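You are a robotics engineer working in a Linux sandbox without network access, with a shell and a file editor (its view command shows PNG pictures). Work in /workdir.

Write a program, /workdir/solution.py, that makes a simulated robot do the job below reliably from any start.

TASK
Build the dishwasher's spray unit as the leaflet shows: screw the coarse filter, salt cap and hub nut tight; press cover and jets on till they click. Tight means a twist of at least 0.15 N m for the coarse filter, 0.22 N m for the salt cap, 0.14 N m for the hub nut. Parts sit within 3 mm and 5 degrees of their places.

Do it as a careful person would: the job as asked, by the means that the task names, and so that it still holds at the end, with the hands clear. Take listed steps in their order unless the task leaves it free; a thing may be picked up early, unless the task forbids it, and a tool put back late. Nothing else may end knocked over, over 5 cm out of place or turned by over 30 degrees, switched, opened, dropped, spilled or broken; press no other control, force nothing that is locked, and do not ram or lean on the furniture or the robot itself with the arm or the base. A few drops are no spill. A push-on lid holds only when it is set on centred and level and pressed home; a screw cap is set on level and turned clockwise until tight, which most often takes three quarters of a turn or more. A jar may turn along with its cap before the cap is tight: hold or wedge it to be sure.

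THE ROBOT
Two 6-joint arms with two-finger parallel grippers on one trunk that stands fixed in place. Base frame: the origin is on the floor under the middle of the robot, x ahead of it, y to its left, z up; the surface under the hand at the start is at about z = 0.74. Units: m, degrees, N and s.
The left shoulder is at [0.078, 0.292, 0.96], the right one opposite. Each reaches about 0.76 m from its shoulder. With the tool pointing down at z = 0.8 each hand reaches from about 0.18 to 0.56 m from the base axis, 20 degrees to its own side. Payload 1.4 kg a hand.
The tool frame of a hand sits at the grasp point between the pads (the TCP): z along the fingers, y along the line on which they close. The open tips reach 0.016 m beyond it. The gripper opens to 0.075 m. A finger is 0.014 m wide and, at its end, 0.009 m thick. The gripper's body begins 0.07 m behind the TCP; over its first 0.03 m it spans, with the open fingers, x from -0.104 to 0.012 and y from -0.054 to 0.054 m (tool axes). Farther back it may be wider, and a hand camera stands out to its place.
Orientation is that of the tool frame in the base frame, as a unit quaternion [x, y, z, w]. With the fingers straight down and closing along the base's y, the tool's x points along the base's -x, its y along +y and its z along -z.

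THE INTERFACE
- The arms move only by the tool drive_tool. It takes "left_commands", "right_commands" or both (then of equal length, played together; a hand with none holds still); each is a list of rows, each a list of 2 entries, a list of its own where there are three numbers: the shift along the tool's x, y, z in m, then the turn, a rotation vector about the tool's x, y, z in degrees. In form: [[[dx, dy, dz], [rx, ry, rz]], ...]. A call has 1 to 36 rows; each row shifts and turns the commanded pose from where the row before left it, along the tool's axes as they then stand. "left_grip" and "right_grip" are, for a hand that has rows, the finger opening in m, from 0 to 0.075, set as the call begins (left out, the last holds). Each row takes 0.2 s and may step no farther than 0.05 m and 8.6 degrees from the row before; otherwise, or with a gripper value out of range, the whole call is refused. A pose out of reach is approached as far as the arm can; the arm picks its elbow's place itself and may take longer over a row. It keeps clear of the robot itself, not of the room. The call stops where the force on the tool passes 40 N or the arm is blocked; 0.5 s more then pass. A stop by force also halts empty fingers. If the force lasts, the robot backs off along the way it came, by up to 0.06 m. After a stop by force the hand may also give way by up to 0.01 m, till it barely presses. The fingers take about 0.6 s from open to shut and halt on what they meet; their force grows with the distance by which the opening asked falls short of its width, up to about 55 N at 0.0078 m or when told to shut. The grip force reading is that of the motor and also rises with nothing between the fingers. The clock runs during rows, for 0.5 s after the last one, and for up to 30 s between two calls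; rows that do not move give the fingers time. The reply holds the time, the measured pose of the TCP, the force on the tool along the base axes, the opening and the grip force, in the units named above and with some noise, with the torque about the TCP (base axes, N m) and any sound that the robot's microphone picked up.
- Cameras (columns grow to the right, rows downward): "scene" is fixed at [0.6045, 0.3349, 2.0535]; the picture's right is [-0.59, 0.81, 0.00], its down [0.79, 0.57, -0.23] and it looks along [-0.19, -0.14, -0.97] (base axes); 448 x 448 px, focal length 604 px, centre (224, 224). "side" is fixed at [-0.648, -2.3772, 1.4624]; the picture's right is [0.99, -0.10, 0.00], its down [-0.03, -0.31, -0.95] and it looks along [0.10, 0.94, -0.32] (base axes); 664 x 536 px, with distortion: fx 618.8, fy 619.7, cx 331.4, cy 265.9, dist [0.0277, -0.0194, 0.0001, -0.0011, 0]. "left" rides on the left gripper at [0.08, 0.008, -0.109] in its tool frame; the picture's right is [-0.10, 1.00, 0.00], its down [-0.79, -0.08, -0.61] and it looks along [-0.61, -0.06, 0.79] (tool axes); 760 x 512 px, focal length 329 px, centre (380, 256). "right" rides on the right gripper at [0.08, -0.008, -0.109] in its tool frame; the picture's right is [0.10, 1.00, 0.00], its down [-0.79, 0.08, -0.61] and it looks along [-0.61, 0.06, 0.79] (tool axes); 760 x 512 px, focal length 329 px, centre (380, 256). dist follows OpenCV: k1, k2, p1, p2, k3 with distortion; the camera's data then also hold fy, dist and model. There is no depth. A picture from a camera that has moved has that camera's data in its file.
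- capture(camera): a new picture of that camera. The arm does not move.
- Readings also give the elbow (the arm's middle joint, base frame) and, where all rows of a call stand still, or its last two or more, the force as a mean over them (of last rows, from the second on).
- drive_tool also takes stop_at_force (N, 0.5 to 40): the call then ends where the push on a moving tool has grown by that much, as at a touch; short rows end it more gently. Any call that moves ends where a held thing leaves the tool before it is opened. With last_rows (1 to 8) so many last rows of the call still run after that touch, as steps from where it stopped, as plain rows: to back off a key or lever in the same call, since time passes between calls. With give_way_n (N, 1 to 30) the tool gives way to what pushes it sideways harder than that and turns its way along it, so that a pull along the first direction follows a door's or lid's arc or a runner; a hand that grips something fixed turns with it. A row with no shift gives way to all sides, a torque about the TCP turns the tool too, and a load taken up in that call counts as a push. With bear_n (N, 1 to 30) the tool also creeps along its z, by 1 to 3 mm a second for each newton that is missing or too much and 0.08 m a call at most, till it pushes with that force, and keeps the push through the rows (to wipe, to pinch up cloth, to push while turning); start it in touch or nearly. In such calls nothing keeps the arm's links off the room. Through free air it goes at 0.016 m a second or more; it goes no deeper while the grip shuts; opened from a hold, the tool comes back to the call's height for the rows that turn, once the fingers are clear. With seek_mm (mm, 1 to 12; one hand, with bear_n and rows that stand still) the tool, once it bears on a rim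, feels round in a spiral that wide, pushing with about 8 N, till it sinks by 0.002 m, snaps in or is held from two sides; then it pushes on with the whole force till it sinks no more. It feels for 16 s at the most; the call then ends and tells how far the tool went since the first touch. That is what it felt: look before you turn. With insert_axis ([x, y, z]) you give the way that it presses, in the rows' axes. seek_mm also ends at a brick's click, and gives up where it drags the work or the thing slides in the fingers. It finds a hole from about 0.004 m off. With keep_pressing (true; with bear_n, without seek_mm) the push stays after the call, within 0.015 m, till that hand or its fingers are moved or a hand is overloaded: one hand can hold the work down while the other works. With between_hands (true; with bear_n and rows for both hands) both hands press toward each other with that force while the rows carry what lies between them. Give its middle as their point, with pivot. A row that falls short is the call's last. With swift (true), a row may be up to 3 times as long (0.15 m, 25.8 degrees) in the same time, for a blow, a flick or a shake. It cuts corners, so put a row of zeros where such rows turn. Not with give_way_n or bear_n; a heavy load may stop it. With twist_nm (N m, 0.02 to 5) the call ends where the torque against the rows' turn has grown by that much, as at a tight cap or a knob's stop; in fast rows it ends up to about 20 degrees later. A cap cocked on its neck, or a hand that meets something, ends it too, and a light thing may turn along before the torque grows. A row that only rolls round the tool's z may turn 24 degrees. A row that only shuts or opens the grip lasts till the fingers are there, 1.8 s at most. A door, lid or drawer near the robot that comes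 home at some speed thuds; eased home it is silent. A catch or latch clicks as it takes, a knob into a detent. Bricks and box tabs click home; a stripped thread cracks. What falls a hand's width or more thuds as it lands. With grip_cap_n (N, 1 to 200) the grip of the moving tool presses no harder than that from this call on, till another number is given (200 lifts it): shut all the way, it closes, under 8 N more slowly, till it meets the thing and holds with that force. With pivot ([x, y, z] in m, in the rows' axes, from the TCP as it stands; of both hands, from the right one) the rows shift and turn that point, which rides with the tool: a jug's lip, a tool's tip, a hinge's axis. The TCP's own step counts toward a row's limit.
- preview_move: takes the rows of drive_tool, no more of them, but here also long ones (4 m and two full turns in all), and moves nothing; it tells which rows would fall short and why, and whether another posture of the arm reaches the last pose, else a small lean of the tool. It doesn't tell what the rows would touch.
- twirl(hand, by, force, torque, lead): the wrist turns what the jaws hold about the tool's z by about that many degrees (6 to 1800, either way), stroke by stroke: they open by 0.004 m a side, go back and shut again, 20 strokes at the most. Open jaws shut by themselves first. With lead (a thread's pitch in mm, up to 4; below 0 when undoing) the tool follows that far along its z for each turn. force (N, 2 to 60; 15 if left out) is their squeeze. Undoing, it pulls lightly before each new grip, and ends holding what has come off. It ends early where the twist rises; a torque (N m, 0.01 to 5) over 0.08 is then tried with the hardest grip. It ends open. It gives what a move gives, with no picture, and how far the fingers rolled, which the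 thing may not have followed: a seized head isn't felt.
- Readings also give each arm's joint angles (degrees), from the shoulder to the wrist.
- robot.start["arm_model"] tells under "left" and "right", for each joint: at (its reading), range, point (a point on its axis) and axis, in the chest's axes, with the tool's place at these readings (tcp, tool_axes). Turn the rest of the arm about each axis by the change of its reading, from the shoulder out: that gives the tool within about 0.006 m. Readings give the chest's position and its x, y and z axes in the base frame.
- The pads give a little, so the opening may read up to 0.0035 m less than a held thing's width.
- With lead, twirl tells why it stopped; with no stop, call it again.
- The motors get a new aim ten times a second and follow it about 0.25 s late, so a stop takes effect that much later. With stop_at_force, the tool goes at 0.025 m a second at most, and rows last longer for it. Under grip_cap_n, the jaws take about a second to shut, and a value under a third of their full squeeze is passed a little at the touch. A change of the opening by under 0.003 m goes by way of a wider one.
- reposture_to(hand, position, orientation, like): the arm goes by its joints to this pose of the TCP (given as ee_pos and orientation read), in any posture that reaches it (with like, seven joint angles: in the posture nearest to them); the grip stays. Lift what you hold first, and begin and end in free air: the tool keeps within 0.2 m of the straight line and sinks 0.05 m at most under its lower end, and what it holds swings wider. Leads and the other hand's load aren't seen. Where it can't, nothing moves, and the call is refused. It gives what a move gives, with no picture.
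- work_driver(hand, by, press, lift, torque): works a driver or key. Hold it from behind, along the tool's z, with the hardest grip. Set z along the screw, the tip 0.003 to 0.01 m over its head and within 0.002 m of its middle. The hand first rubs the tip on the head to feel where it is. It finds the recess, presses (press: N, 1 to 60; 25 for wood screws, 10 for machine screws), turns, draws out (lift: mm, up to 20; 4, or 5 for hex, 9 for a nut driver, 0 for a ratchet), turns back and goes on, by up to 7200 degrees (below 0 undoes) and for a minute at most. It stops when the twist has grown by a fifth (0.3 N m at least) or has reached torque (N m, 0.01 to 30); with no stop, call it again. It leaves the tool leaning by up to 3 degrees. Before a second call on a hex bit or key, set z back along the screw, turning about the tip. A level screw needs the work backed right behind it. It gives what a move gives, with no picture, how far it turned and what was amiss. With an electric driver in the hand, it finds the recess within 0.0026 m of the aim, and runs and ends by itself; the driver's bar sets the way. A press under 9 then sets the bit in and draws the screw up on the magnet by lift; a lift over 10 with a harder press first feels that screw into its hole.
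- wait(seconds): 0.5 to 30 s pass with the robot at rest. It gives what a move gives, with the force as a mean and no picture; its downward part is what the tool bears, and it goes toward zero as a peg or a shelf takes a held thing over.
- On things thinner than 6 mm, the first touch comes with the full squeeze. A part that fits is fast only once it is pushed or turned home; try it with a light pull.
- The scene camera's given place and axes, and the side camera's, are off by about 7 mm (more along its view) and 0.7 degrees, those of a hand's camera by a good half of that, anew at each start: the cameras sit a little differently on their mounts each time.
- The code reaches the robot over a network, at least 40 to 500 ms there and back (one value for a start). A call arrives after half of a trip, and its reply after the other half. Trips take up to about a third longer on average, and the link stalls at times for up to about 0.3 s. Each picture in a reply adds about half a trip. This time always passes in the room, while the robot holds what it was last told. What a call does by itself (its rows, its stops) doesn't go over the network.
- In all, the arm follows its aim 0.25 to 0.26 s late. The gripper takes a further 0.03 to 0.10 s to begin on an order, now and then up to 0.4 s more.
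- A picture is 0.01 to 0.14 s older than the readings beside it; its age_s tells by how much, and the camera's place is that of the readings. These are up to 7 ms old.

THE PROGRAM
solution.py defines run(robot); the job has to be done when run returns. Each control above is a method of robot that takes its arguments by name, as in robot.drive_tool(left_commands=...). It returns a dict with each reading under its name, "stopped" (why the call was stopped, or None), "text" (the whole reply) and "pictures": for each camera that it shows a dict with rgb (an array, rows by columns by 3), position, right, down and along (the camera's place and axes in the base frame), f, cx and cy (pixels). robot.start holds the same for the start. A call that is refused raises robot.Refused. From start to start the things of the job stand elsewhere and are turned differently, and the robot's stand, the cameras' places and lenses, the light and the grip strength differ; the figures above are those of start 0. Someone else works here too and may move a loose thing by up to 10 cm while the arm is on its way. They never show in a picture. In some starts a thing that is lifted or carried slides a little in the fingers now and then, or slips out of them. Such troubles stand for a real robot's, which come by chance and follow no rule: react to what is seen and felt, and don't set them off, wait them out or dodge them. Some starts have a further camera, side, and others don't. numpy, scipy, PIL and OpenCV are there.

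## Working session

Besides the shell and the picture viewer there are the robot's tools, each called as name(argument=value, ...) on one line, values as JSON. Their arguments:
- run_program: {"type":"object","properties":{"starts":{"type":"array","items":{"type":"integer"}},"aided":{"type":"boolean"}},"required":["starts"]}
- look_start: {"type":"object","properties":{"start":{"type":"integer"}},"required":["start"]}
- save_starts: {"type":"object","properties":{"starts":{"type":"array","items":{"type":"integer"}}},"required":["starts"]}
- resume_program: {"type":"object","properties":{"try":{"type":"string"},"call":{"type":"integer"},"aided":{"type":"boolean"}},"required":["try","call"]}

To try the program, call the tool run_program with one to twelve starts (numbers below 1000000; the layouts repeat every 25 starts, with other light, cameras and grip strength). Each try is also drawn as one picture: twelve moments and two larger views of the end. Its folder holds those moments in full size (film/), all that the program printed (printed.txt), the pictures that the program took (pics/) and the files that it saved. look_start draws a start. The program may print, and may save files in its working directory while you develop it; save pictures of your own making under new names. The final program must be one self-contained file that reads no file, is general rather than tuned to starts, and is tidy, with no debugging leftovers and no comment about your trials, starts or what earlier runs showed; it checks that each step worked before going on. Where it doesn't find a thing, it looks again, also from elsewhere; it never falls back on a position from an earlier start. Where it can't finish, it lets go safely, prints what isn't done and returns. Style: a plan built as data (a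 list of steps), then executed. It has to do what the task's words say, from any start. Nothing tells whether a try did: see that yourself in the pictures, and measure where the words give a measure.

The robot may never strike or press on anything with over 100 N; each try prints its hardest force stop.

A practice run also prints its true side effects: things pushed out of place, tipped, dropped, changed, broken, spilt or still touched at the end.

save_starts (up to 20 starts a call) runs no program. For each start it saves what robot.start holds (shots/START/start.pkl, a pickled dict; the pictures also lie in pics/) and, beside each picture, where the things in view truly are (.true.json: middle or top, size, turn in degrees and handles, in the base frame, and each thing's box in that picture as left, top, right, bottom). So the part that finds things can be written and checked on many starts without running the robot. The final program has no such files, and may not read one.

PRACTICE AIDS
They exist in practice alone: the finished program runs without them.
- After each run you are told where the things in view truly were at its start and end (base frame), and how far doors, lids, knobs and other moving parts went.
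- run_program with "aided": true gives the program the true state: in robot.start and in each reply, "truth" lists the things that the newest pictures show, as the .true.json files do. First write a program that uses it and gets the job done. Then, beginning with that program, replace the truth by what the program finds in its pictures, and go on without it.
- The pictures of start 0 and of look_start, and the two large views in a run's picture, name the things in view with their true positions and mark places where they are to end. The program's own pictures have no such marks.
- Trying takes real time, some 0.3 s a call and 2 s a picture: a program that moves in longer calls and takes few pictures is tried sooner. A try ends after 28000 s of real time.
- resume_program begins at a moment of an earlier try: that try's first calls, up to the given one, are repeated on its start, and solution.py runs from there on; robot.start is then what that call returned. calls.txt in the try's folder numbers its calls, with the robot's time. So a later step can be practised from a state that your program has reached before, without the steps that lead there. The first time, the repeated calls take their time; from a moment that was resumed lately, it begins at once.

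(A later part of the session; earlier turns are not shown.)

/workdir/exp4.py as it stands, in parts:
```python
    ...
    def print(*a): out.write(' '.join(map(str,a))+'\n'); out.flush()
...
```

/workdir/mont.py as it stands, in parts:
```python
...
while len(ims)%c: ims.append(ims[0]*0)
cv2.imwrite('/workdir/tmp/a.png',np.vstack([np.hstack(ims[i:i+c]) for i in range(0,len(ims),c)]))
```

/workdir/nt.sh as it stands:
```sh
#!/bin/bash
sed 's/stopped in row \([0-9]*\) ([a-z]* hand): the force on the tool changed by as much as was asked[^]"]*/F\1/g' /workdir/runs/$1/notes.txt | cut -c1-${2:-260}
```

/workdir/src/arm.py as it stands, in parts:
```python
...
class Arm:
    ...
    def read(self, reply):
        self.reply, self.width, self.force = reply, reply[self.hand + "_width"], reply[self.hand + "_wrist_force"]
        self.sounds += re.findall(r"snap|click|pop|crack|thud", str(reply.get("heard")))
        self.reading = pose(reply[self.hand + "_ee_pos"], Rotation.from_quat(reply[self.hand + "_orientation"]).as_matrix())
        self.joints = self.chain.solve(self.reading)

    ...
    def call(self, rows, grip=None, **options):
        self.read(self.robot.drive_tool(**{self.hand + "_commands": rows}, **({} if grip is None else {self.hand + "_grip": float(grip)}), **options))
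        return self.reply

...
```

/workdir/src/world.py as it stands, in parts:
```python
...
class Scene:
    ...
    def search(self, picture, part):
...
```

```bash
cd /workdir; bash nt.sh 032_start9 210 | awk -F'[][ ]' '$2>=690' | grep -v "^\[[0-9]* [0-9]*s\] \(down\|shut\|lifted\|located\|survey\)" | cut -c1-190
```

```text
[691 1419s] look left tub 1.00 68 [-0.1  0.5 -0.3 -0.1  0.1  0.2]
[691 1419s] base 0.96 134 [ 0.1  0.3  0.5  0.1 -0.   0.3]
[691 1419s] align 15.199927183970502
[709 1441s] look left tub 0.98 65 [-0.5 -0.2 -0.4 -0.1 -0.1  0.1]
[709 1441s] base 0.94 133 [-0.2  0.4  0.5  0.2 -0.   0.1]
[709 1441s] align 0.20139640665446734
[709 1441s] ===== orange jet 7.8 left Grip(width=0.016, height=0.004, yaws=(), xy=(0, 0), mounts=True, roll=0) tilt 10 0 [ -92.7   57.5    0.     0.    -0.  -150. ] [ -0. 130. 120.]
[713 1450s] look left tub 0.92 47 [ 0.3 -0.4  0.3 -0.   0.1 -0.1]
[730 1475s] look left tub 0.97 38 [ 0.2  0.  -0.8  0.2  0.   0.1]
[730 1475s] in hand 1.00 26 / 1.00 26 [ 0.7  0.1  0.2 -0.  -0.1  0. ] [ 0.5  0.1  0.6 -0.1  0.2 -0. ]
[730 1475s] base 0.51 22 [-0.2 -0.5  0.1  0.   0.  20.1]
[733 1480s] look left tub 1.00 39 [-1.   0.  -1.1  0.3 -0.  -0.1]
[733 1480s] in hand 1.00 26 / 1.00 26 [-0.  0.  0. -0. -0.  0.] [-0.1  0.1  0.1 -0.3 -0.   0. ]
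[733 1480s] base 0.58 25 [ 0.3 -0.   0.1  0.1  0.  21.2]
[737 1487s] look left tub 0.97 39 [ 0.1  0.  -0.9  0.3  0.   0.1]
[737 1487s] in hand 1.00 26 / 1.00 26 [ 0.  -0.1 -0.  -0.   0.  -0. ] [-0.1 -0.1  0.2 -0.   0.4 -0. ]
[737 1487s] base 0.50 22 [ 0.1  0.2  0.1  0.   0.  13.5]
[737 1487s] FAILURE press orange jet its place is not to be seen
[742 1502s] look left tub 0.00 0 [0. 0. 0. 0. 0. 0.]
[742 1502s] in hand 0.81 21 / 0.96 25 [-0.3 -0.   0.5  0.  -0.7 -0. ] [-1.  -0.2  1.3 -1.1 -4.1  0. ]
[744 1506s] aside ["F6"] [-1.3 -0.8  0.5 -0.1  0.   0.1]
[748 1512s] ===== orange jet 3.2 left Grip(width=0.016, height=0.004, yaws=(), xy=(0, 0), mounts=True, roll=0) tilt 0 0 [-112.3  259.2    0.     0.     0.    18.1] [ -0. 130. 120.]
[751 1516s] look left tub 0.00 0 [0. 0. 0. 0. 0. 0.]
[764 1537s] look left tub 0.94 84 [ 0.  -0.9 -0.4  0.1 -0.1 -0.1]
[764 1537s] in hand 1.00 25 / 1.00 25 [-0.7 -0.   0.2 -0.1 -0.2 -0. ] [-1.  -0.   0.4 -0.4 -1.3 -0. ]
[764 1537s] base 0.92 122 [-0.3 -0.5 -0.2  0.1  0.3 -0.2]
[767 1541s] presented [-0.3  0.3  7.2  0.   0.2 -0.1]
[768 1543s] lowered 8 ["F9"] [ 1.1  0.6 -4.1  0.  -0.2 -0.1] [1.0, -0.4, 0.6]
[769 1546s] pressed 15 ["F10"] [-4.9, 0.5, -0.2]
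[770 1549s] pressed 20 ["F14"] [-3.0, 0.8, 0.6]
[771 1554s] pressed 25 ["F18"] [0.7, 1.1, 0.6]
[775 1563s] pressed 30 [] [-2.5, 0.9, 0.9]
[776 1565s] FAILURE press orange jet it does not click
[781 1574s] look left tub 0.00 0 [0. 0. 0. 0. 0. 0.]
[781 1574s] in hand 0.96 25 / 0.96 24 [-1.1 -0.1  0.7 -0.1 -0.6 -0. ] [-2.1 -0.1  1.9 -0.4 -2.9 -0. ]
[783 1578s] aside ["F6"] [-0.2 -1.1 -1.   0.  -0.2  0.6]
[787 1585s] ===== orange jet 3.2 left Grip(width=0.016, height=0.004, yaws=(), xy=(0, 0), mounts=True, roll=0) tilt 0 0 [-91.2 258.9   0.    0.    0.   18.6] [ -0. 130. 120.]
[790 1588s] look left tub 0.00 0 [0. 0. 0. 0. 0. 0.]
[801 1606s] look left tub 0.96 87 [ 0.1 -0.9 -0.3  0.  -0.  -0.1]
[801 1606s] in hand 1.00 26 / 1.00 26 [-0.4  0.1  0.2  0.  -0.1  0. ] [-0.7  0.   0.5  0.1 -0.7  0. ]
[801 1606s] base 0.93 100 [ -0.3  -0.8   0.    0.2   0.2 -10.2]
[804 1612s] look left tub 1.00 63 [-0.5 -1.1 -0.4  0.  -0.1 -0.1]
[804 1612s] in hand 1.00 26 / 1.00 25 [-0.1 -0.   0.5 -0.  -0.4 -0. ] [-0.7 -0.1  1.2 -0.1 -1.6 -0. ]
[804 1612s] base 0.89 110 [-0.9 -0.8 -0.   0.2  0.2 -0.1]
[814 1622s] presented [ 0.7 -0.3  8.3 -0.1  0.  -0. ]
[815 1625s] lowered 8 ["F10"] [-1.5  0.9  1.5  0.2 -0.  -0. ] [-3.4, -0.1, -0.2]
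[816 1628s] pressed 15 ['heard: snap', "F11"] [-1.4, -0.4, 0.8]
[822 1634s] look left tub 1.00 84 [-0.4 -0.4  0.   0.   0.  -0. ]
[822 1634s] base 0.90 132 [-0.9 -0.4  0.2  0.1  0.2  1.6]
[822 1634s] mounted 0.94 66 [ 0.2  0.1 -0.3  0.6 -0.  -0. ]
[822 1634s] ===== orange jet 3.6 left Grip(width=0.016, height=0.004, yaws=(), xy=(0, 0), mounts=True, roll=0) tilt 0 0 [ -86.  -194.4   -0.     0.     0.   -54. ] [ -20. -129.  120.]
[826 1646s] look left tub 0.00 0 [0. 0. 0. 0. 0. 0.]
[839 1668s] look left tub 1.00 36 [ 0.1 -0.2 -0.5 -0.4  0.3 -0. ]
[839 1668s] in hand 1.00 27 / 1.00 27 [-0.2  0.1  0.1 -0.  -0.1  0. ] [-0.2  0.1  0.1 -0.  -0.5  0. ]
[839 1668s] base 0.94 60 [ 0.3 -0.2 -0.2  0.  -0.1 -0.2]
[849 1678s] presented [0.2 0.6 6.1 0.4 0.2 0.1]
[850 1681s] lowered 8 ["F8"] [ 0.2  0.8  0.7  0.4 -0.5  0.2] [2.2, -2.0, 0.7]
[852 1685s] pressed 15 [] [-3.5, 3.8, 1.0]
[853 1688s] pressed 20 ["F13"] [-0.4, -0.1, 1.2]
[857 1697s] pressed 25 [] [-2.2, 2.3, 1.5]
[862 1702s] look left tub 1.00 41 [-0.3  0.3 -0.6 -0.3  0.2  0.1]
[862 1702s] base 0.87 55 [ 0.9  0.9 -0.3  0.1 -0.1  2.8]
[862 1702s] mounted 0.93 65 [ 0.1 -0.   0.2 -1.  -2.1 -0. ]
[862 1702s] ===== white jet 4.4 left Grip(width=0.016, height=0.003, yaws=(), xy=(0, 0), mounts=True, roll=0) tilt 0 0 [ -79.3 -149.     0.    -0.    -0.  -102. ] [  8.  72. 120.]
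[867 1712s] look left tub 1.00 18 [-0.2 -0.8  0.2 -0.   0.  -0. ]
[877 1732s] look left tub 0.98 85 [ 0.6  0.5 -0.2  0.   0.1  0.1]
[877 1732s] in hand 0.80 20 / 1.00 26 [ 1.2  0.1  0.4  0.  -0.1 -0. ] [0.2 0.  2.5 0.3 1.  0. ]
[877 1732s] base 0.86 123 [ 0.5  1.  -0.   0.1  0.2  0.3]
[882 1738s] presented [-0.   0.   7.9  0.1  0.   0. ]
[883 1741s] lowered 8 ["F8"] [-0.2 -1.3 -1.7  0.1 -0.1  0. ] [-5.0, 1.6, -1.1]
[884 1743s] pressed 15 ['heard: snap', "F11"] [1.5, -0.5, 1.4]
[890 1750s] look left tub 1.00 94 [ 0.3  1.   0.1  0.  -0.   0. ]
[890 1750s] base 0.84 125 [-0.4  0.7  0.1  0.2  0.1  1.9]
[890 1750s] mounted 0.97 68 [ 0.3 -0.3 -0.6 -0.4 -0.1 -0. ]
[890 1750s] ===== white jet 4.2 right Grip(width=0.016, height=0.003, yaws=(), xy=(0, 0), mounts=True, roll=0) tilt 0 0 [  19.  -326.4   -0.     0.     0.    12. ] [ -5. -72. 120.]
[894 1763s] look right tub 1.00 22 [-0.1  0.4 -0.2 -0.3 -0.1  0.2]
[904 1785s] look right tub 0.95 63 [-0.5 -0.1  0.1 -0.  -0.   0. ]
[904 1785s] in hand 1.00 24 / 1.00 25 [ 0.1 -0.   0.7  0.  -0.2  0. ] [-1.7 -0.   3.1  0.1 -1.2 -0. ]
[904 1785s] base 0.79 60 [-1.  -0.6  0.3 -0.1  0.  -0.3]
[914 1795s] presented [-0.8 -0.6  6.2 -0.1  0.2  0.1]
[915 1797s] lowered 8 ["F8"] [ 0.7  2.   1.   0.7 -0.6  0.1] [-1.5, -1.1, 0.6]
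[917 1802s] pressed 15 [] [-3.2, -3.4, 2.3]
[922 1810s] pressed 20 [] [-4.1, -3.7, 1.7]
[927 1820s] pressed 25 [] [-6.1, -5.7, 3.4]
[932 1830s] pressed 30 [] [-2.9, -3.9, 1.6]
[939 1839s] look right tub 0.94 62 [-0.8 -0.6 -0.4 -0.   0.   0. ]
[939 1839s] base 0.64 63 [-0.5  1.1 -0.  -0.1  0.   8.3]
[942 1849s] look right tub 0.90 65 [ 0.1  0.3 -0.5 -0.   0.1  0.1]
[942 1849s] base 0.67 103 [-0.5 -0.1 -0.6 -0.2  0.   8.9]
[945 1855s] look right tub 0.89 63 [ 1.6 -0.9 -0.7 -0.1  0.1 -0.1]
[945 1855s] base 0.72 99 [ 1.  -1.1 -0.7 -0.2  0.1  8.7]
[945 1855s] mounted 0.57 23 [-4.7  0.7 -3.7  0.1 -0.1  0. ]
[949 1870s] look left tub 0.97 60 [-0.5 -1.4 -0.4 -0.1 -0.1 -0.1]
[949 1870s] base 0.79 95 [-0.9 -0.2 -0.7  0.6  0.1  0.3]
[949 1870s] align 4.699176886332552
[962 1887s] look left tub 0.99 66 [-0.2 -0.1 -0.4 -0.1 -0.1  0.1]
[962 1887s] base 0.77 90 [-0.6  0.2  0.3  0.3  0.   0.6]
[962 1887s] align 0.49163104991592377
```

```bash
cd /workdir; ls runs/032_start9/v0[789]*.jpg | tr '\n' ' ' | sed 's/runs\/032_start9\///g'; cat > mv.py <<'EOF'
import sys,glob,cv2,numpy as np
# mv.py RUN cols zoom call... : montage of dev pictures
run,c,z=sys.argv[1],int(sys.argv[2]),float(sys.argv[3]); fs=[f for k in sys.argv[4:] for f in sorted(glob.glob(f'/workdir/runs/{run}/v{int(k.split("_")[0]):04d}_{k.split("_")[1] if "_" in k else ""}*.jpg'))]
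ims=[cv2.putText(cv2.resize(cv2.imread(f),None,fx=z,fy=z,interpolation=cv2.INTER_CUBIC),f.split('/')[-1][:-4],(4,16),0,.55,(0,255,255),1) for f in fs]
h=max(i.shape[0] for i in ims); w=max(i.shape[1] for i in ims); ims=[cv2.copyMakeBorder(i,0,h-i.shape[0],0,w-i.shape[1],0) for i in ims]
while len(ims)%c: ims.append(ims[0]*0)
cv2.imwrite('/workdir/tmp/a.png',np.vstack([np.hstack(ims[i:i+c]) for i in range(0,len(ims),c)]))
EOF
python3 mv.py 032_start9 3 1 730_held 764_over 804_over 904_over 945_done 862_done
```

```text
v0713_at.jpg v0730_held.jpg v0733_held.jpg v0737_held.jpg v0742_held.jpg v0751_at.jpg v0764_held.jpg v0764_over.jpg v0781_held.jpg v0790_at.jpg v0801_held.jpg v0804_held.jpg v0804_over.jpg v0822_done.jpg v0826_at.jpg v0839_held.jpg v0839_over.jpg v0862_done.jpg v0867_at.jpg v0877_held.jpg v0877_over.jpg v0890_done.jpg v0894_at.jpg v0904_held.jpg v0904_over.jpg v0945_done.jpg 
```

View /workdir/tmp/a.png

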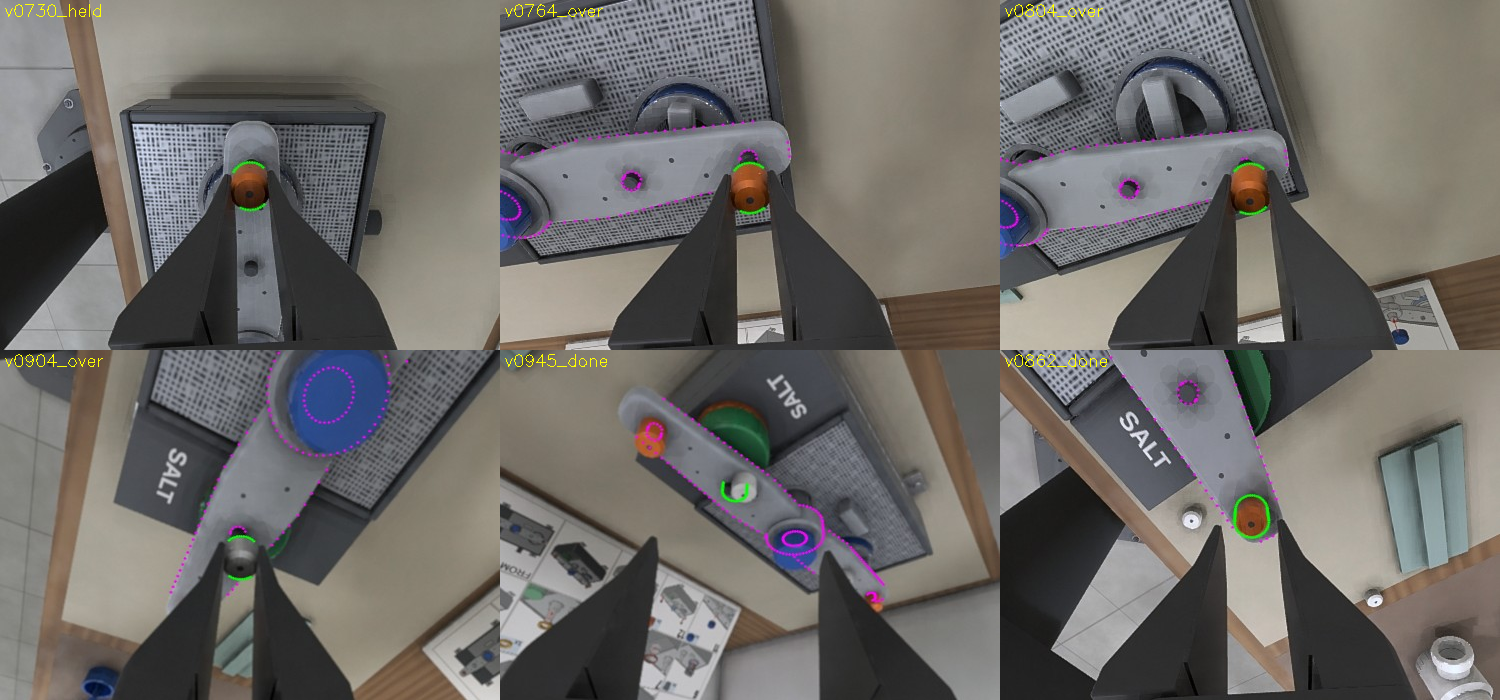

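```bash
cd /workdir; f() { bash nt.sh $1 210 | awk -F'[][ ]' -v a=$2 -v b=$3 '$2>=a && $2<=b' | grep -v "^\[[0-9]* [0-9]*s\] \(down\|shut\|lifted\|located\|survey\|look\)" | sed 's/Grip(.*roll=\([-0-9]*\))/r\1/' | cut -c1-170; }; declare -f f > f.sh; f 032_start10 620 770; echo; f 032_start21 500 720
```

```text
[620 1346s] base 0.87 65 [ 2.   0.8 -0.6  0.1  0.1 -0.1]
[620 1346s] mounted 0.98 65 [-0.6 -0.6  1.5  0.1  0.1 -0. ]
[625 1360s] base 0.94 149 [-0.9 -0.3  0.7  0.1 -0.1 -0.2]
[625 1360s] align -0.16560164794992716
[625 1360s] ===== orange jet 5.1 left r0 tilt 0 0 [ -84.9 -127.8    0.     0.     0.   -78. ] [  -0. -130.  120.]
[643 1390s] in hand 1.00 25 / 1.00 24 [-1.1 -0.  -0.3 -0.   0.1 -0. ] [-0.7  0.  -0.8 -0.   0.   0. ]
[643 1390s] base 0.93 64 [ 0.2  0.1  0.2 -0.  -0.1  0. ]
[644 1393s] presented [ 0.1 -0.1  8.1 -0.1  0.2 -0.1]
[645 1396s] lowered 8 ["F10"] [ 0.   0.  -1.2 -0.1  0.2 -0.1] [-2.6, 4.2, 0.2]
[646 1399s] pressed 15 ["F12"] [-0.2, -0.7, 0.4]
[650 1406s] pressed 20 [] [-1.3, 0.4, 2.2]
[655 1416s] pressed 25 [] [-2.7, 4.6, 1.6]
[659 1427s] pressed 30 [] [-3.5, 2.5, 1.9]
[665 1434s] base 1.00 75 [ 1.4  1.1  0.3 -0.  -0.   8.2]
[665 1434s] mounted 0.21 13 [ 5.3  0.   0.3  0.   0.1 -0. ]
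[668 1442s] base 0.93 57 [ 1.1  1.5 -0.2  0.   0.1  0.2]
[668 1442s] mounted 0.00 0 [ 0.  0.  0. -0.  0.  0.]
[671 1450s] base 1.00 79 [ 0.7  1.1  0.3 -0.1  0.  -0.2]
[671 1450s] mounted 0.00 0 [ 0.  0.  0. -0.  0. -0.]
[671 1450s] FAILURE press orange jet it has not stayed in its place
[699 1518s] ===== orange jet 20.4 right r-7 tilt 7 0 [  71.1 -120.6   -0.    -0.     0.   -66. ] [   9. -360.    0.]
[719 1565s] in hand 1.00 26 / 1.00 25 [ 1.8 -0.  -0.4  0.   0.5 -0. ] [ 2.6 -0.1 -1.3  0.1  1.8 -0. ]
[721 1570s] aside ["F6"] [ 0.1  0.3 -0.4 -0.2  0.2 -0.1]
[724 1574s] ===== orange jet 3.2 right r0 tilt 0 0 [   9.1 -359.7    0.     0.     0.    11.9] [  18. -129.  120.]
[740 1599s] in hand 1.00 26 / 1.00 28 [ 0.3  0.  -0.3  0.   0.2 -0. ] [ 1.  -0.1 -1.3  0.2  0.4  0. ]
[740 1599s] base 0.95 100 [-0.3  0.1  0.2  0.1  0.1  0. ]
[747 1607s] presented [ 0.   0.   6.8 -0.1  0.2 -0. ]
[748 1610s] lowered 8 ["F8"] [-0.7 -1.   1.2 -0.3  0.   0.1] [-1.8, -1.5, 1.7]
[749 1613s] pressed 15 ["F11"] [-0.9, -1.7, 1.1]
[750 1616s] pressed 20 ["F15"] [-1.2, -2.2, 0.2]
[751 1622s] pressed 25 ["F21"] [0.3, -0.5, 1.7]
[756 1632s] pressed 30 [] [-1.2, -1.2, 0.7]
[757 1634s] FAILURE press orange jet it does not click
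[761 1644s] in hand 0.50 12 / 1.00 26 [-3.8 -0.2 -0.3 -0.   0.   0. ] [-7.6  0.2  5.1  0.5 -9.3 -0. ]
[763 1649s] aside ["F8"] [-1.9  0.9 -6.8  0.   0.3  0.1]
[767 1656s] FAILURE press orange jet no hand can bring it to its place
[768 1660s] FAILURE press orange jet no hand can bring it to its place
[769 1665s] FAILURE press orange jet no hand can bring it to its place
[769 1665s] FAILURE press orange jet no hand can bring it to its place

[518 1123s] in hand 1.00 28 / 1.00 28 [ 1.2 -0.   0.4 -0.  -0.3  0. ] [ 0.7 -0.   1.1 -0.3 -1.3 -0. ]
[518 1123s] base 0.89 71 [-0.2 -0.3 -1.   0.1  0.1  0.2]
[528 1134s] presented [-0.1  0.5  7.6  0.1  0.1  0. ]
[529 1136s] lowered 8 ["F8"] [-0.6 -0.4  1.8 -0.2 -0.2  0. ] [-4.5, 4.5, 0.0]
[531 1140s] pressed 15 [] [-3.6, 4.2, 1.4]
[535 1148s] pressed 20 [] [-3.8, 3.8, 1.7]
[537 1154s] pressed 25 [] [2.9, -2.2, 0.6]
[542 1164s] pressed 30 [] [-3.3, 1.9, 2.1]
[548 1172s] base 0.91 72 [ 0.4  0.  -0.7 -0.   0.2  5.5]
[548 1172s] mounted 0.16 10 [ 0.6  0.5  0.   0.  -0.   0. ]
[551 1179s] base 0.95 58 [ 0.2  0.5 -0.2 -0.   0.1  0.1]
[551 1179s] mounted 0.15 9 [-4.6 -3.7  0.1  0.1 -0.1 -0. ]
[555 1188s] base 0.86 59 [ 0.1  0.2  0.2 -0.1  0.1 -0.1]
[555 1188s] mounted 0.19 13 [-1.3 -0.4 -0.3 -0.1 -0.1  0. ]
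[555 1188s] FAILURE press orange jet it has not stayed in its place
[644 1424s] ===== orange jet 3.5 right r0 tilt 0 0 [  73.6 -343.5    0.    -0.     0.    12. ] [  12. -129.  120.]
[667 1464s] in hand 0.88 22 / 0.88 23 [-0.  -0.1  0.2 -0.  -0.1  0. ] [-0.4 -0.1  0.8 -0.1 -0.   0. ]
[667 1464s] base 0.87 61 [-0.8 -0.4 -0.9  0.1  0.1  0.1]
[677 1475s] presented [ 0.5  0.7 10.3  0.8 -0.3 -0.1]
[678 1477s] lowered 8 ["F6"] [-1.1  2.4 11.4  1.6  0.1  0. ] [-0.1, 0.0, 1.2]
[679 1494s] sought ['the right tool went since the first touch: [0.0003, -0.0001, 0.0005]'] [ 1.6  2.4  9.5  6.6 -2.7 -0.3] [0.9, 0.2, 10.6]
[681 1498s] lowered 12 ["F7"] [-3.7 -5.  11.4  4.6 -1.5  0.5] [-0.3, -0.4, 2.4]
[682 1512s] STOP stopped in row 3 (right hand): it sank and bears again, or is held from two sides; the commanded pose is now the measured one
[682 1512s] sought ['the right tool went since the first touch: [-0.0168, -0.0037, -0.0168]', 'heard: thud, thud', 'stopped in row 3 (right hand): it sank and bears again
[683 1515s] lowered 12 ["F8"] [-19.5  -6.5  -6.2   8.1  -3.4   1. ] [0.2, -0.2, 0.2]
[684 1518s] pressed 15 ["F11"] [-1.4, -1.0, 1.8]
[685 1521s] pressed 20 ["F14"] [0.4, 0.0, 2.5]
[686 1526s] pressed 25 ["F20"] [-0.3, -1.0, 1.8]
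[687 1531s] pressed 30 ["F23"] [0.0, -1.5, 2.8]
[688 1533s] FAILURE press orange jet it does not click
[694 1548s] in hand 1.00 25 / 1.00 25 [-0.5  0.2  0.6  0.  -0.4  0. ] [-1.6  0.3  1.7  0.2 -2.1  0. ]
[696 1553s] aside ["F6"] [-1.9 -1.  -1.5 -0.2  0.2  0. ]
```

```bash
cd /workdir; python3 mv.py 032_start21 3 1 518_over 548_done 551_done; cp tmp/a.png tmp/b.png;  python3 mv.py 032_start10 3 1 643_over 665_done 668_done; python3 -c "
import cv2,numpy as np
cv2.imwrite('tmp/a.png',np.vstack([cv2.imread('tmp/b.png'),cv2.imread('tmp/a.png')]))"
```

```text
(no output)
```

View /workdir/tmp/a.png

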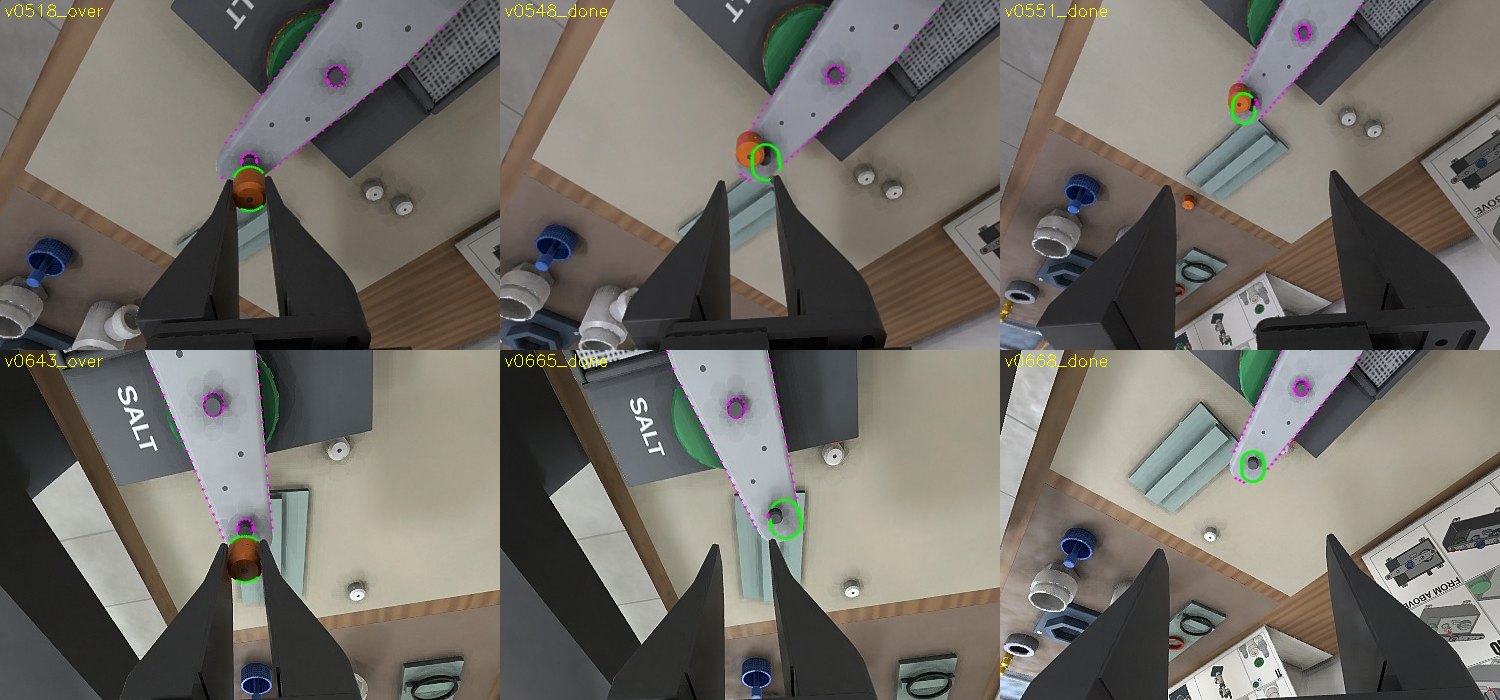

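```bash
cd /workdir; g() { bash nt.sh $1 210 | awk -F'[][ ]' -v a=$2 -v b=$3 '$2>=a && $2<=b' | grep -v "^\[[0-9]* [0-9]*s\] \(survey\|look\)" | sed 's/Grip(.*roll=\([-0-9]*\))/r\1/' | cut -c1-170; }; declare -f g >> f.sh; g 032_start5 70 115; echo; g 032_start16 70 215; echo; g 032_start3 300 400
```

```text
[83 212s] STOP stopped in row 3 (left hand): the arm was blocked (hand on something outside); the commanded pose is now the measured one
[83 212s] down None [ 4.3 -3.3 14.9 -1.  -0.3  0.3]
[84 214s] shut 0.0008 0.0 [ 1.  -1.2 12.2 -0.5 -0.1  0.1]
[85 216s] FAILURE press pump cover the fingers did not close on it
[86 218s] ===== pump cover 8.9 left r0 tilt 10 0 [101.1  19.3   0.    0.    0.   42. ] [-36.  40.  58.]
[90 223s] located pump cover [-1.4 -2.4  0.   0.   0.   0. ]
[99 242s] STOP stopped in row 5 (left hand): the arm was blocked (hand on something outside); the commanded pose is now the measured one
[99 242s] down None [ 0.9  5.1 32.8  0.4  1.4  0.3]
[100 244s] shut 0.0 37.7 [-0.   4.6 26.6  0.2  1.4  0.3]
[101 246s] FAILURE press pump cover the fingers did not close on it
[102 249s] ===== pump cover 9.9 left r0 tilt 10 0 [99.8 16.9  0.   0.   0.  42. ] [-36.  40.  58.]
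[105 253s] located pump cover [-0.5 -1.1  0.   0.   0.   0. ]
[112 269s] FAILURE press pump cover the fingers met something beside it
[114 273s] ===== pump cover 10.4 left r0 tilt 10 0 [99.3 15.8  0.   0.   0.  42. ] [-36.  40.  58.]

[75 201s] ===== drain valve 17.4 right r0 tilt 43 0 [ 185.4 -169.3    0.    -0.    -0.    18. ] [-110.  -40.    0.]
[82 219s] FAILURE lay drain valve it is not where it was
[89 234s] ===== drain valve 17.3 right r0 tilt 39 0 [ 182.5 -166.6   -0.     0.    -0.    24. ] [-110.  -40.    0.]
[92 243s] located drain valve [ 2.4 -3.9 -0.   0.   0.   0. ]
[108 261s] down None [ 0.9  1.1  2.3  0.  -0.1  0. ]
[109 263s] shut 0.0162 32.2 [ 1.  -0.5  0.4  0.1 -0.2 -0.1]
[110 265s] lifted 0.0162 [0. 0. 0.] []
[114 274s] in hand 1.00 48 / 1.00 48 [-2.1  0.1 -0.8  0.  -0.2 -0. ] [-0.9 -0.  -2.7  0.1  0.9  0. ]
[116 278s] aside ["F7"] [-1.3 -3.6  1.  -0.6  0.1  0.7]
[119 283s] ===== drain valve 5.8 left r0 tilt 0 0 [-111.3  -43.6    0.    -0.    -0.  -131.3] [-36.  40.  44.]
[123 296s] located drain valve [-2.   1.1 -0.  -0.   0.   0. ]
[135 312s] down None [-0.5  0.2 -0.8 -0.2  0.1  0.1]
[136 314s] shut 0.0166 31.9 [-0.4  0.8  0.3 -0.   0.   0.1]
[137 316s] lifted 0.0166 [0. 0. 0.] []
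[141 330s] in hand 1.00 43 / 1.00 43 [ 1.8 -0.3  0.   0.2  0.1 -0. ] [ 1.9 -0.4 -0.1  0.7 -0.  -0. ]
[141 330s] base 0.96 182 [ 0.4  1.6 -0.  -0.2  0.1  0.2]
[147 337s] presented [ 0.  -0.1 17.7  0.   0.1 -0.1]
[148 339s] lowered 8 ["F7"] [-3.4 -0.6 14.  -0.2  0.5 -0.1] [-0.2, -0.1, 0.5]
[149 342s] lowered 12 ["F10"] [-5.9 -0.  14.1 -0.5  1.2 -0.2] [-0.6, -0.8, 1.2]
[150 360s] sought ['the left tool went since the first touch: [0.0, -0.0007, 0.0002]'] [-4.2 -0.5 13.3 -1.6 -1.4 -0.7] [-1.3, 0.9, 8.6]
[152 364s] lowered 12 ["F9"] [-7.5  0.2 14.2 -1.7 -0.5 -0.2] [-0.3, 0.4, 0.0]
[153 381s] sought ['the left tool went since the first touch: [-0.001, -0.0001, 0.0003]'] [-5.3  1.3 13.6 -3.7 -4.6 -0.2] [0.9, -1.0, 8.2]
[155 385s] lowered 12 ["F8"] [-5.5 -0.6 14.9 -4.4 -4.5 -0.1] [0.9, 0.4, 0.1]
[155 385s] FAILURE lay drain valve it does not go into its fit
[160 397s] in hand 1.00 41 / 1.00 41 [-0.7  0.2  0.4  0.1 -0.5 -0. ] [-1.2  0.1  0.9  0.3 -1.3  0. ]
[162 402s] aside ["F8"] [-1.4  0.1 -0.5  0.1 -0.  -0.1]
[166 409s] ===== drain valve 5.5 left r0 tilt 0 0 [-111.4  260.1    0.     0.     0.    17.9] [-36.  40.  44.]
[169 412s] located drain valve [-1.2  0.2 -0.   0.  -0.   0. ]
[176 423s] down None [ 0.1  0.1 -0.6  0.   0.2 -0.2]
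[177 424s] shut 0.0167 31.2 [0.1 0.8 0.6 0.  0.1 0.1]
[178 426s] lifted 0.0167 [0. 0. 0.] []
[182 436s] in hand 1.00 37 / 1.00 37 [-1.8 -0.1 -0.7  0.   0.6  0. ] [-1.3 -0.  -1.2 -0.1  1.9 -0. ]
[182 436s] base 0.95 181 [-0.1  0.4 -0.1 -0.1  0.1 -0. ]
[188 443s] presented [-0.1 -0.3 16.8  0.2  0.1  0.2]
[189 445s] lowered 8 ["F8"] [ 0.4  1.1 11.6 -0.1 -0.   0.1] [-2.0, 0.5, 0.8]
[190 448s] lowered 12 ["F10"] [ 0.1 -0.1 11.1 -0.5 -0.1 -0.1] [2.2, 0.7, 1.5]
[191 451s] STOP stopped in row 3 (left hand): it sank and bears again, or is held from two sides; the commanded pose is now the measured one
[191 451s] sought ['the left tool went since the first touch: [0.0004, 0.0004, -0.0095]', 'stopped in row 3 (left hand): it sank and bears again, or is held from two side
[192 453s] lowered 12 ["F8"] [ 0.8  0.5  1.6 -0.4 -0.1 -0.1] [0.5, -0.2, 0.6]
[197 459s] base 0.99 201 [ 0.   0.1 -0.3 -0.1  0.  -0. ]
[197 459s] mounted 1.00 31 [-0.3  0.3  0.6  0.   0.  -0. ]
[197 459s] ===== pump cover 24.2 right r15 tilt 43 0 [ 213.4 -224.2    0.    -0.    -0.    24. ] [  77. -360.    0.]
[204 476s] FAILURE press pump cover it is not where it was
[209 485s] ===== pump cover 24.5 right r15 tilt 43 0 [ 215.1 -223.5   -0.    -0.     0.    24. ] [  77. -360.    0.]
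[213 493s] FAILURE press pump cover it is not where it was

[305 584s] base 0.89 236 [-0.3 -0.6 -0.2  0.1 -0.  -0.1]
[305 584s] mounted 0.85 111 [ 0.3  0.6  1.2  0.5 -0.1  1. ]
[305 584s] ===== salt seal 4.4 right r0 tilt 0 0 [  70.3 -152.4   14.     0.    -0.   -84. ] [  0. -78.  78.]
[311 598s] located salt seal [ 0.  1. -0.  0.  0.  0.]
[317 607s] down None [ 0.4  0.3  1.2  0.1 -0.1 -0.3]
[318 608s] shut 0.0504 31.9 [ 0.3  0.1  0.8 -0.  -0.  -0.2]
[319 610s] lifted 0.0504 [0. 0. 0.] []
[322 614s] in hand 0.94 82 / 0.97 83 [-1.4  0.   0.  -0.7 -0.2 -0. ] [-1.7  0.   0.5 -1.6 -0.4  0. ]
[322 614s] base 0.92 156 [ 0.3  0.  -0.4 -0.  -0.1  0.1]
[333 626s] presented [ 0.   1.1 21.2  0.1 -0.1  0. ]
[334 627s] lowered 8 ["F2"] [ 0.4  1.  21.5  0.1 -0.1  0. ] [-3.7, -2.5, -0.7]
[335 646s] sought ['the right tool went since the first touch: [-0.0001, 0.0006, 0.0005]'] [ 2.9  2.6 17.3  2.7 -1.2  0.5] [0.0, -0.2, 10.4]
[337 649s] lowered 12 ["F8"] [ 0.4  2.6 19.5  3.2 -0.6  0.5] [-1.0, -0.5, -0.8]
[338 667s] sought ['the right tool went since the first touch: [0.0001, 0.0014, 0.0002]'] [ 2.2  3.3 16.9  4.7 -1.   0.9] [-2.4, -2.1, 9.3]
[342 672s] lowered 12 ["F10"] [ 0.3  4.  19.1  5.   0.1  0.9] [0.7, -0.4, 1.4]
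[342 672s] FAILURE lay salt seal it does not go into its fit
[347 685s] in hand 0.98 85 / 1.00 87 [-0.1 -0.  -0.3 -0.3 -4.1 -0. ] [-0.7  0.   0.6 -0.6 -5.4  0. ]
[349 689s] aside ["F6"] [-2.6  0.2  0.6 -0.1  0.4  0.2]
[353 696s] ===== salt seal 6.2 right r0 tilt 0 0 [ -95.6 -299.8    0.     0.     0.    18.2] [  0. -78.  78.]
[356 699s] located salt seal [ 1.7 -1.3 -0.  -0.   0.   0. ]
[362 707s] down None [ 0.   0.   0.6 -0.1  0.   0.1]
[363 708s] shut 0.0503 31.8 [ 1.  -0.3  0.1  0.   0.2 -0.2]
[364 710s] lifted 0.0503 [0. 0. 0.] []
[369 722s] in hand 0.97 85 / 0.98 86 [ 0.1 -0.1  0.1  0.1 -0.4 -0. ] [ 0.1 -0.1  0.2  0.2 -0.7 -0. ]
[369 722s] base 0.93 156 [ 0.1  0.1 -0.1 -0.  -0.1  0.1]
[377 730s] presented [-0.3 -0.  21.4 -0.1 -0.  -0.2]
[378 732s] lowered 8 ["F7"] [-1.5 -1.3 17.6 -0.1  0.2  0. ] [-2.7, -1.5, 0.5]
[379 735s] lowered 12 ["F10"] [-1.6 -0.8 16.6  0.3  0.2 -0.2] [0.0, 0.1, 0.2]
[380 738s] lowered 12 ["F10"] [-1.2 -1.5 16.6  0.3  0.7 -0. ] [-2.9, -2.0, -0.8]
[381 741s] STOP stopped in row 3 (right hand): the force on the tool passed its limit at 40 N (the readings are from after the stop); the commanded pose is now the measur
[381 741s] sought ['the right tool went since the first touch: [-0.0005, -0.0002, -0.0151]', 'stops so far: 1, the hardest at 40 N', 'stopped in row 3 (right hand): the f
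[382 744s] lowered 12 ['stops so far: 1, the hardest at 40 N', "F10"] [-1.1 -1.1  0.9  0.8  1.  -0. ] [-1.0, -0.1, 0.0]
[387 749s] base 0.99 205 [ 0.1 -0.2 -0.5  0.  -0.   0.1]
[387 749s] mounted 0.89 34 [-0.2 -0.6  1.1  0.4  0.1  0. ]
[387 749s] ===== salt cap 6.0 right r0 tilt 10 195 [  28.4 -301.7    0.    -0.    -0.    12. ] [  0. -78.  83.]
[390 757s] located salt cap [ 0.9 -0.4  0.   0.  -0.   0. ]
[394 764s] down None [-0.1  0.2 -1.1 -0.   0.1  0.3]
[395 765s] shut 0.0507 33.7 [ 0.4  0.1 -0.7  0.3  0.   0.5]
[396 768s] lifted 0.0507 [0. 0. 0.] ['stops so far: 1, the hardest at 40 N']
[400 777s] in hand 1.00 42 / 1.00 43 [ 0.6 -0.  -0.6 -0.2 -0.7  0. ] [ 0.8  0.  -0.9 -0.7 -0.7 -0. ]
[400 777s] base 0.94 99 [-0.2  1.4  0.  -0.  -0.1 -0. ]
```

```bash
cd /workdir; cat > ins.py <<'EOF'
import sys,re,glob,collections
rows=collections.defaultdict(list)
for d in sum((sorted(glob.glob(f'runs/{r}*')) for r in sys.argv[1:]),[]):
    try: L=open(d+'/notes.txt').read().splitlines()
    except: continue
    cur=None
    for l in L:
        m=re.search(r'===== (\w+ \w+) \S+ (\w).*tilt (\d+)',l)
        if m: name,hand,tilt=m.groups()
        v=re.findall(r'\[\s*(-?\d+\.\d*)\s+(-?\d+\.\d*)\s+(-?\d+\.\d*)\s+-?\d+\.\d*\s+-?\d+\.\d*\s+-?\d+\.\d*\s*\]',l)
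        if ' presented' in l: cur=[d.split('/')[1].replace('start','')+hand+tilt]; rows[name].append(cur)
        for k,t in ((' presented','P'),(' lowered','L'),(' sought','S')):
            if k in l and v: cur.append(t+'(%s)'%','.join('%.1f'%float(x) for x in v[-1]))
        if cur and ('snap' in l or 'click' in l) and 'FAIL' not in l and 'pressed' in l: cur.append('SNAP')
for n,r in rows.items():
    if 'jet' in n: continue
    print(n)
    for x in r: print('  ',' '.join(x))
EOF
python3 ins.py 032
```

```text
drain valve
   032_10l0 P(-1.0,0.9,18.1) L(-0.3,0.2,9.4) L(0.0,0.3,2.1) L(-0.1,0.0,2.1)
   032_16l0 P(0.0,-0.1,17.7) L(-3.4,-0.6,14.0) L(-5.9,-0.0,14.1) S(-4.2,-0.5,13.3) L(-7.5,0.2,14.2) S(-5.3,1.3,13.6) L(-5.5,-0.6,14.9)
   032_16l0 P(-0.1,-0.3,16.8) L(0.4,1.1,11.6) L(0.1,-0.1,11.1) S(0.8,0.6,1.7) L(0.8,0.5,1.6)
   032_21l10 P(-0.1,-0.3,17.0) L(1.7,-0.6,8.9) L(0.3,0.1,7.0) L(0.3,-0.0,0.4)
   032_3l0 P(-0.8,-0.2,17.2) L(-0.7,-0.4,13.6) L(-1.7,-1.2,2.0) L(-1.4,-0.8,1.7)
   032_5l0 P(-0.3,-0.2,17.6) L(-0.7,-0.5,14.4) L(-1.0,-0.7,1.5)
   032_9l10 P(0.0,0.3,17.7) L(-0.7,0.2,12.3) L(-0.3,-0.8,2.7) L(-0.4,-0.1,2.6)
pump cover
   032_10r0 P(0.8,-0.2,10.5) L(0.3,-0.5,0.7)
   032_21l10 P(-0.3,-0.1,10.2) L(0.3,-0.0,-0.9)
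   032_3r20 P(-1.4,-0.1,3.5) L(-0.9,-0.3,1.9)
   032_9l0 P(-1.1,0.3,9.7) L(0.5,-0.5,0.6)
mesh plate
   032_10l10 P(0.1,0.0,25.8) L(-0.3,-0.5,0.6)
   032_21l0 P(-0.1,-0.1,25.0) L(1.4,-0.5,0.2)
   032_3l0 P(0.8,0.2,26.0) L(0.2,0.8,0.5)
   032_9l0 P(0.3,-0.1,26.0) L(0.2,-0.2,0.4)
fine filter
   032_10l0 P(-0.2,0.3,61.6) L(0.3,-0.3,2.9) L(0.2,-0.6,2.8)
   032_21l0 P(-0.1,-0.0,61.9) L(0.6,-0.2,5.5) L(0.6,-0.2,5.4)
   032_3l0 P(0.3,-0.1,61.6) L(-0.1,0.3,6.4) L(-0.5,-0.2,3.9) L(-0.6,0.5,3.8)
   032_9l0 P(-0.5,0.1,60.5) L(0.5,0.2,2.6) L(0.4,-0.6,2.5)
coarse filter
   032_10l0 P(0.1,0.2,42.8) L(0.3,0.2,4.4)
   032_21l0 P(0.2,0.1,42.7) L(2.4,-0.5,4.9)
   032_3l0 P(1.5,-0.8,45.1) L(-0.6,-1.2,4.7)
   032_9l0 P(0.2,-0.4,42.5) L(0.6,-0.1,4.9)
salt seal
   032_10r0 P(-0.1,0.1,20.9) L(-0.1,-1.3,3.7) L(-0.2,-1.1,3.4)
   032_21r0 P(-0.0,-0.2,20.4) L(0.6,0.7,15.9) L(-0.9,-0.2,14.6) L(-0.7,-0.1,1.8)
   032_3r0 P(0.0,1.1,21.2) L(0.4,1.0,21.5) S(2.9,2.6,17.3) L(0.4,2.6,19.5) S(2.2,3.3,16.9) L(0.3,4.0,19.1)
   032_3r0 P(-0.3,-0.0,21.4) L(-1.5,-1.3,17.6) L(-1.6,-0.8,16.6) L(-1.2,-1.5,16.6) S(-0.4,-0.7,1.1) L(-1.1,-1.1,0.9)
   032_9r0 P(0.9,-0.1,21.8) L(0.4,0.1,14.2) L(-0.8,-0.9,15.0) S(0.3,-0.5,4.9) L(0.7,-1.3,4.4) L(0.2,-1.3,3.0) L(-0.2,-1.4,3.0)
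salt cap
   032_10r10 P(-0.4,-0.1,15.5) L(1.3,2.5,13.6) L(-0.8,-0.1,6.1)
   032_21l0 P(-0.0,0.2,15.6) L(-0.9,-0.8,7.5)
   032_3r10 P(-1.1,-1.4,12.6) L(-0.5,-1.7,6.3)
   032_9l0 P(0.2,-0.5,15.0) L(0.1,-0.6,6.8)
bearing washer
   032_10r0 P(0.2,0.1,36.8) L(-0.0,-1.4,1.4)
   032_21r10 P(0.2,-0.2,37.0) L(-0.2,-0.1,0.2)
   032_3l10 P(-1.1,0.4,35.6) L(-1.2,-1.3,0.9)
   032_9l10 P(0.1,-0.1,35.7) L(0.2,-0.4,0.8)
spray arm
   032_10l0 P(-0.2,-0.1,30.2) L(-0.8,0.4,1.5)
   032_21l0 P(-0.2,-0.5,31.0) L(-0.3,0.0,0.4)
   032_9l0 P(0.3,-0.2,30.6) L(0.1,-0.2,0.8)
hub nut
   032_10r0 P(0.1,-0.1,14.5) L(-0.8,-0.4,10.8)
   032_21l0 P(-0.2,-0.2,13.9) L(-0.1,-0.5,12.0)
   032_9l0 P(-1.2,0.4,15.0) L(-0.4,-2.0,12.5)
```

```bash
cd /workdir; ls runs/032_start5/ runs/032_start5/film | head -60 | tr '\n' ' '; sed -n '74,84p' runs/032_start5/calls.txt | cut -c1-200; python3 mv.py 032_start5 2 1.4 90_at 105_at
```

```text
runs/032_start5/: calls.txt film film.png look_0002.pkl look_0004.pkl look_0008.pkl look_0011.pkl look_0014.pkl look_0021.pkl look_0024.pkl look_0027.pkl look_0030.pkl look_0034.pkl look_0049.pkl look_0063.pkl look_0069.pkl look_0090.pkl look_0105.pkl look_0118.pkl look_0129.pkl look_0141.pkl notes.txt pics printed.txt solution.py v0034_at.jpg v0049_held.jpg v0049_over.jpg v0063_done.jpg v0069_at.jpg v0090_at.jpg v0105_at.jpg v0118_at.jpg v0129_at.jpg v0141_at.jpg  runs/032_start5/film: 00_0s.png 01_20s.png 02_41s.png 03_63s.png 04_108s.png 05_129s.png 06_160s.png 07_192s.png 08_226s.png 09_256s.png 10_302s.png 11_353s.png 74 195.7 s drive_tool
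75 197.0 s drive_tool
76 199.2 s drive_tool
77 201.1 s drive_tool
78 203.0 s drive_tool
79 204.9 s drive_tool
80 206.9 s drive_tool
81 208.6 s drive_tool
82 210.3 s drive_tool
83 212.1 s drive_tool
84 214.2 s drive_tool
```

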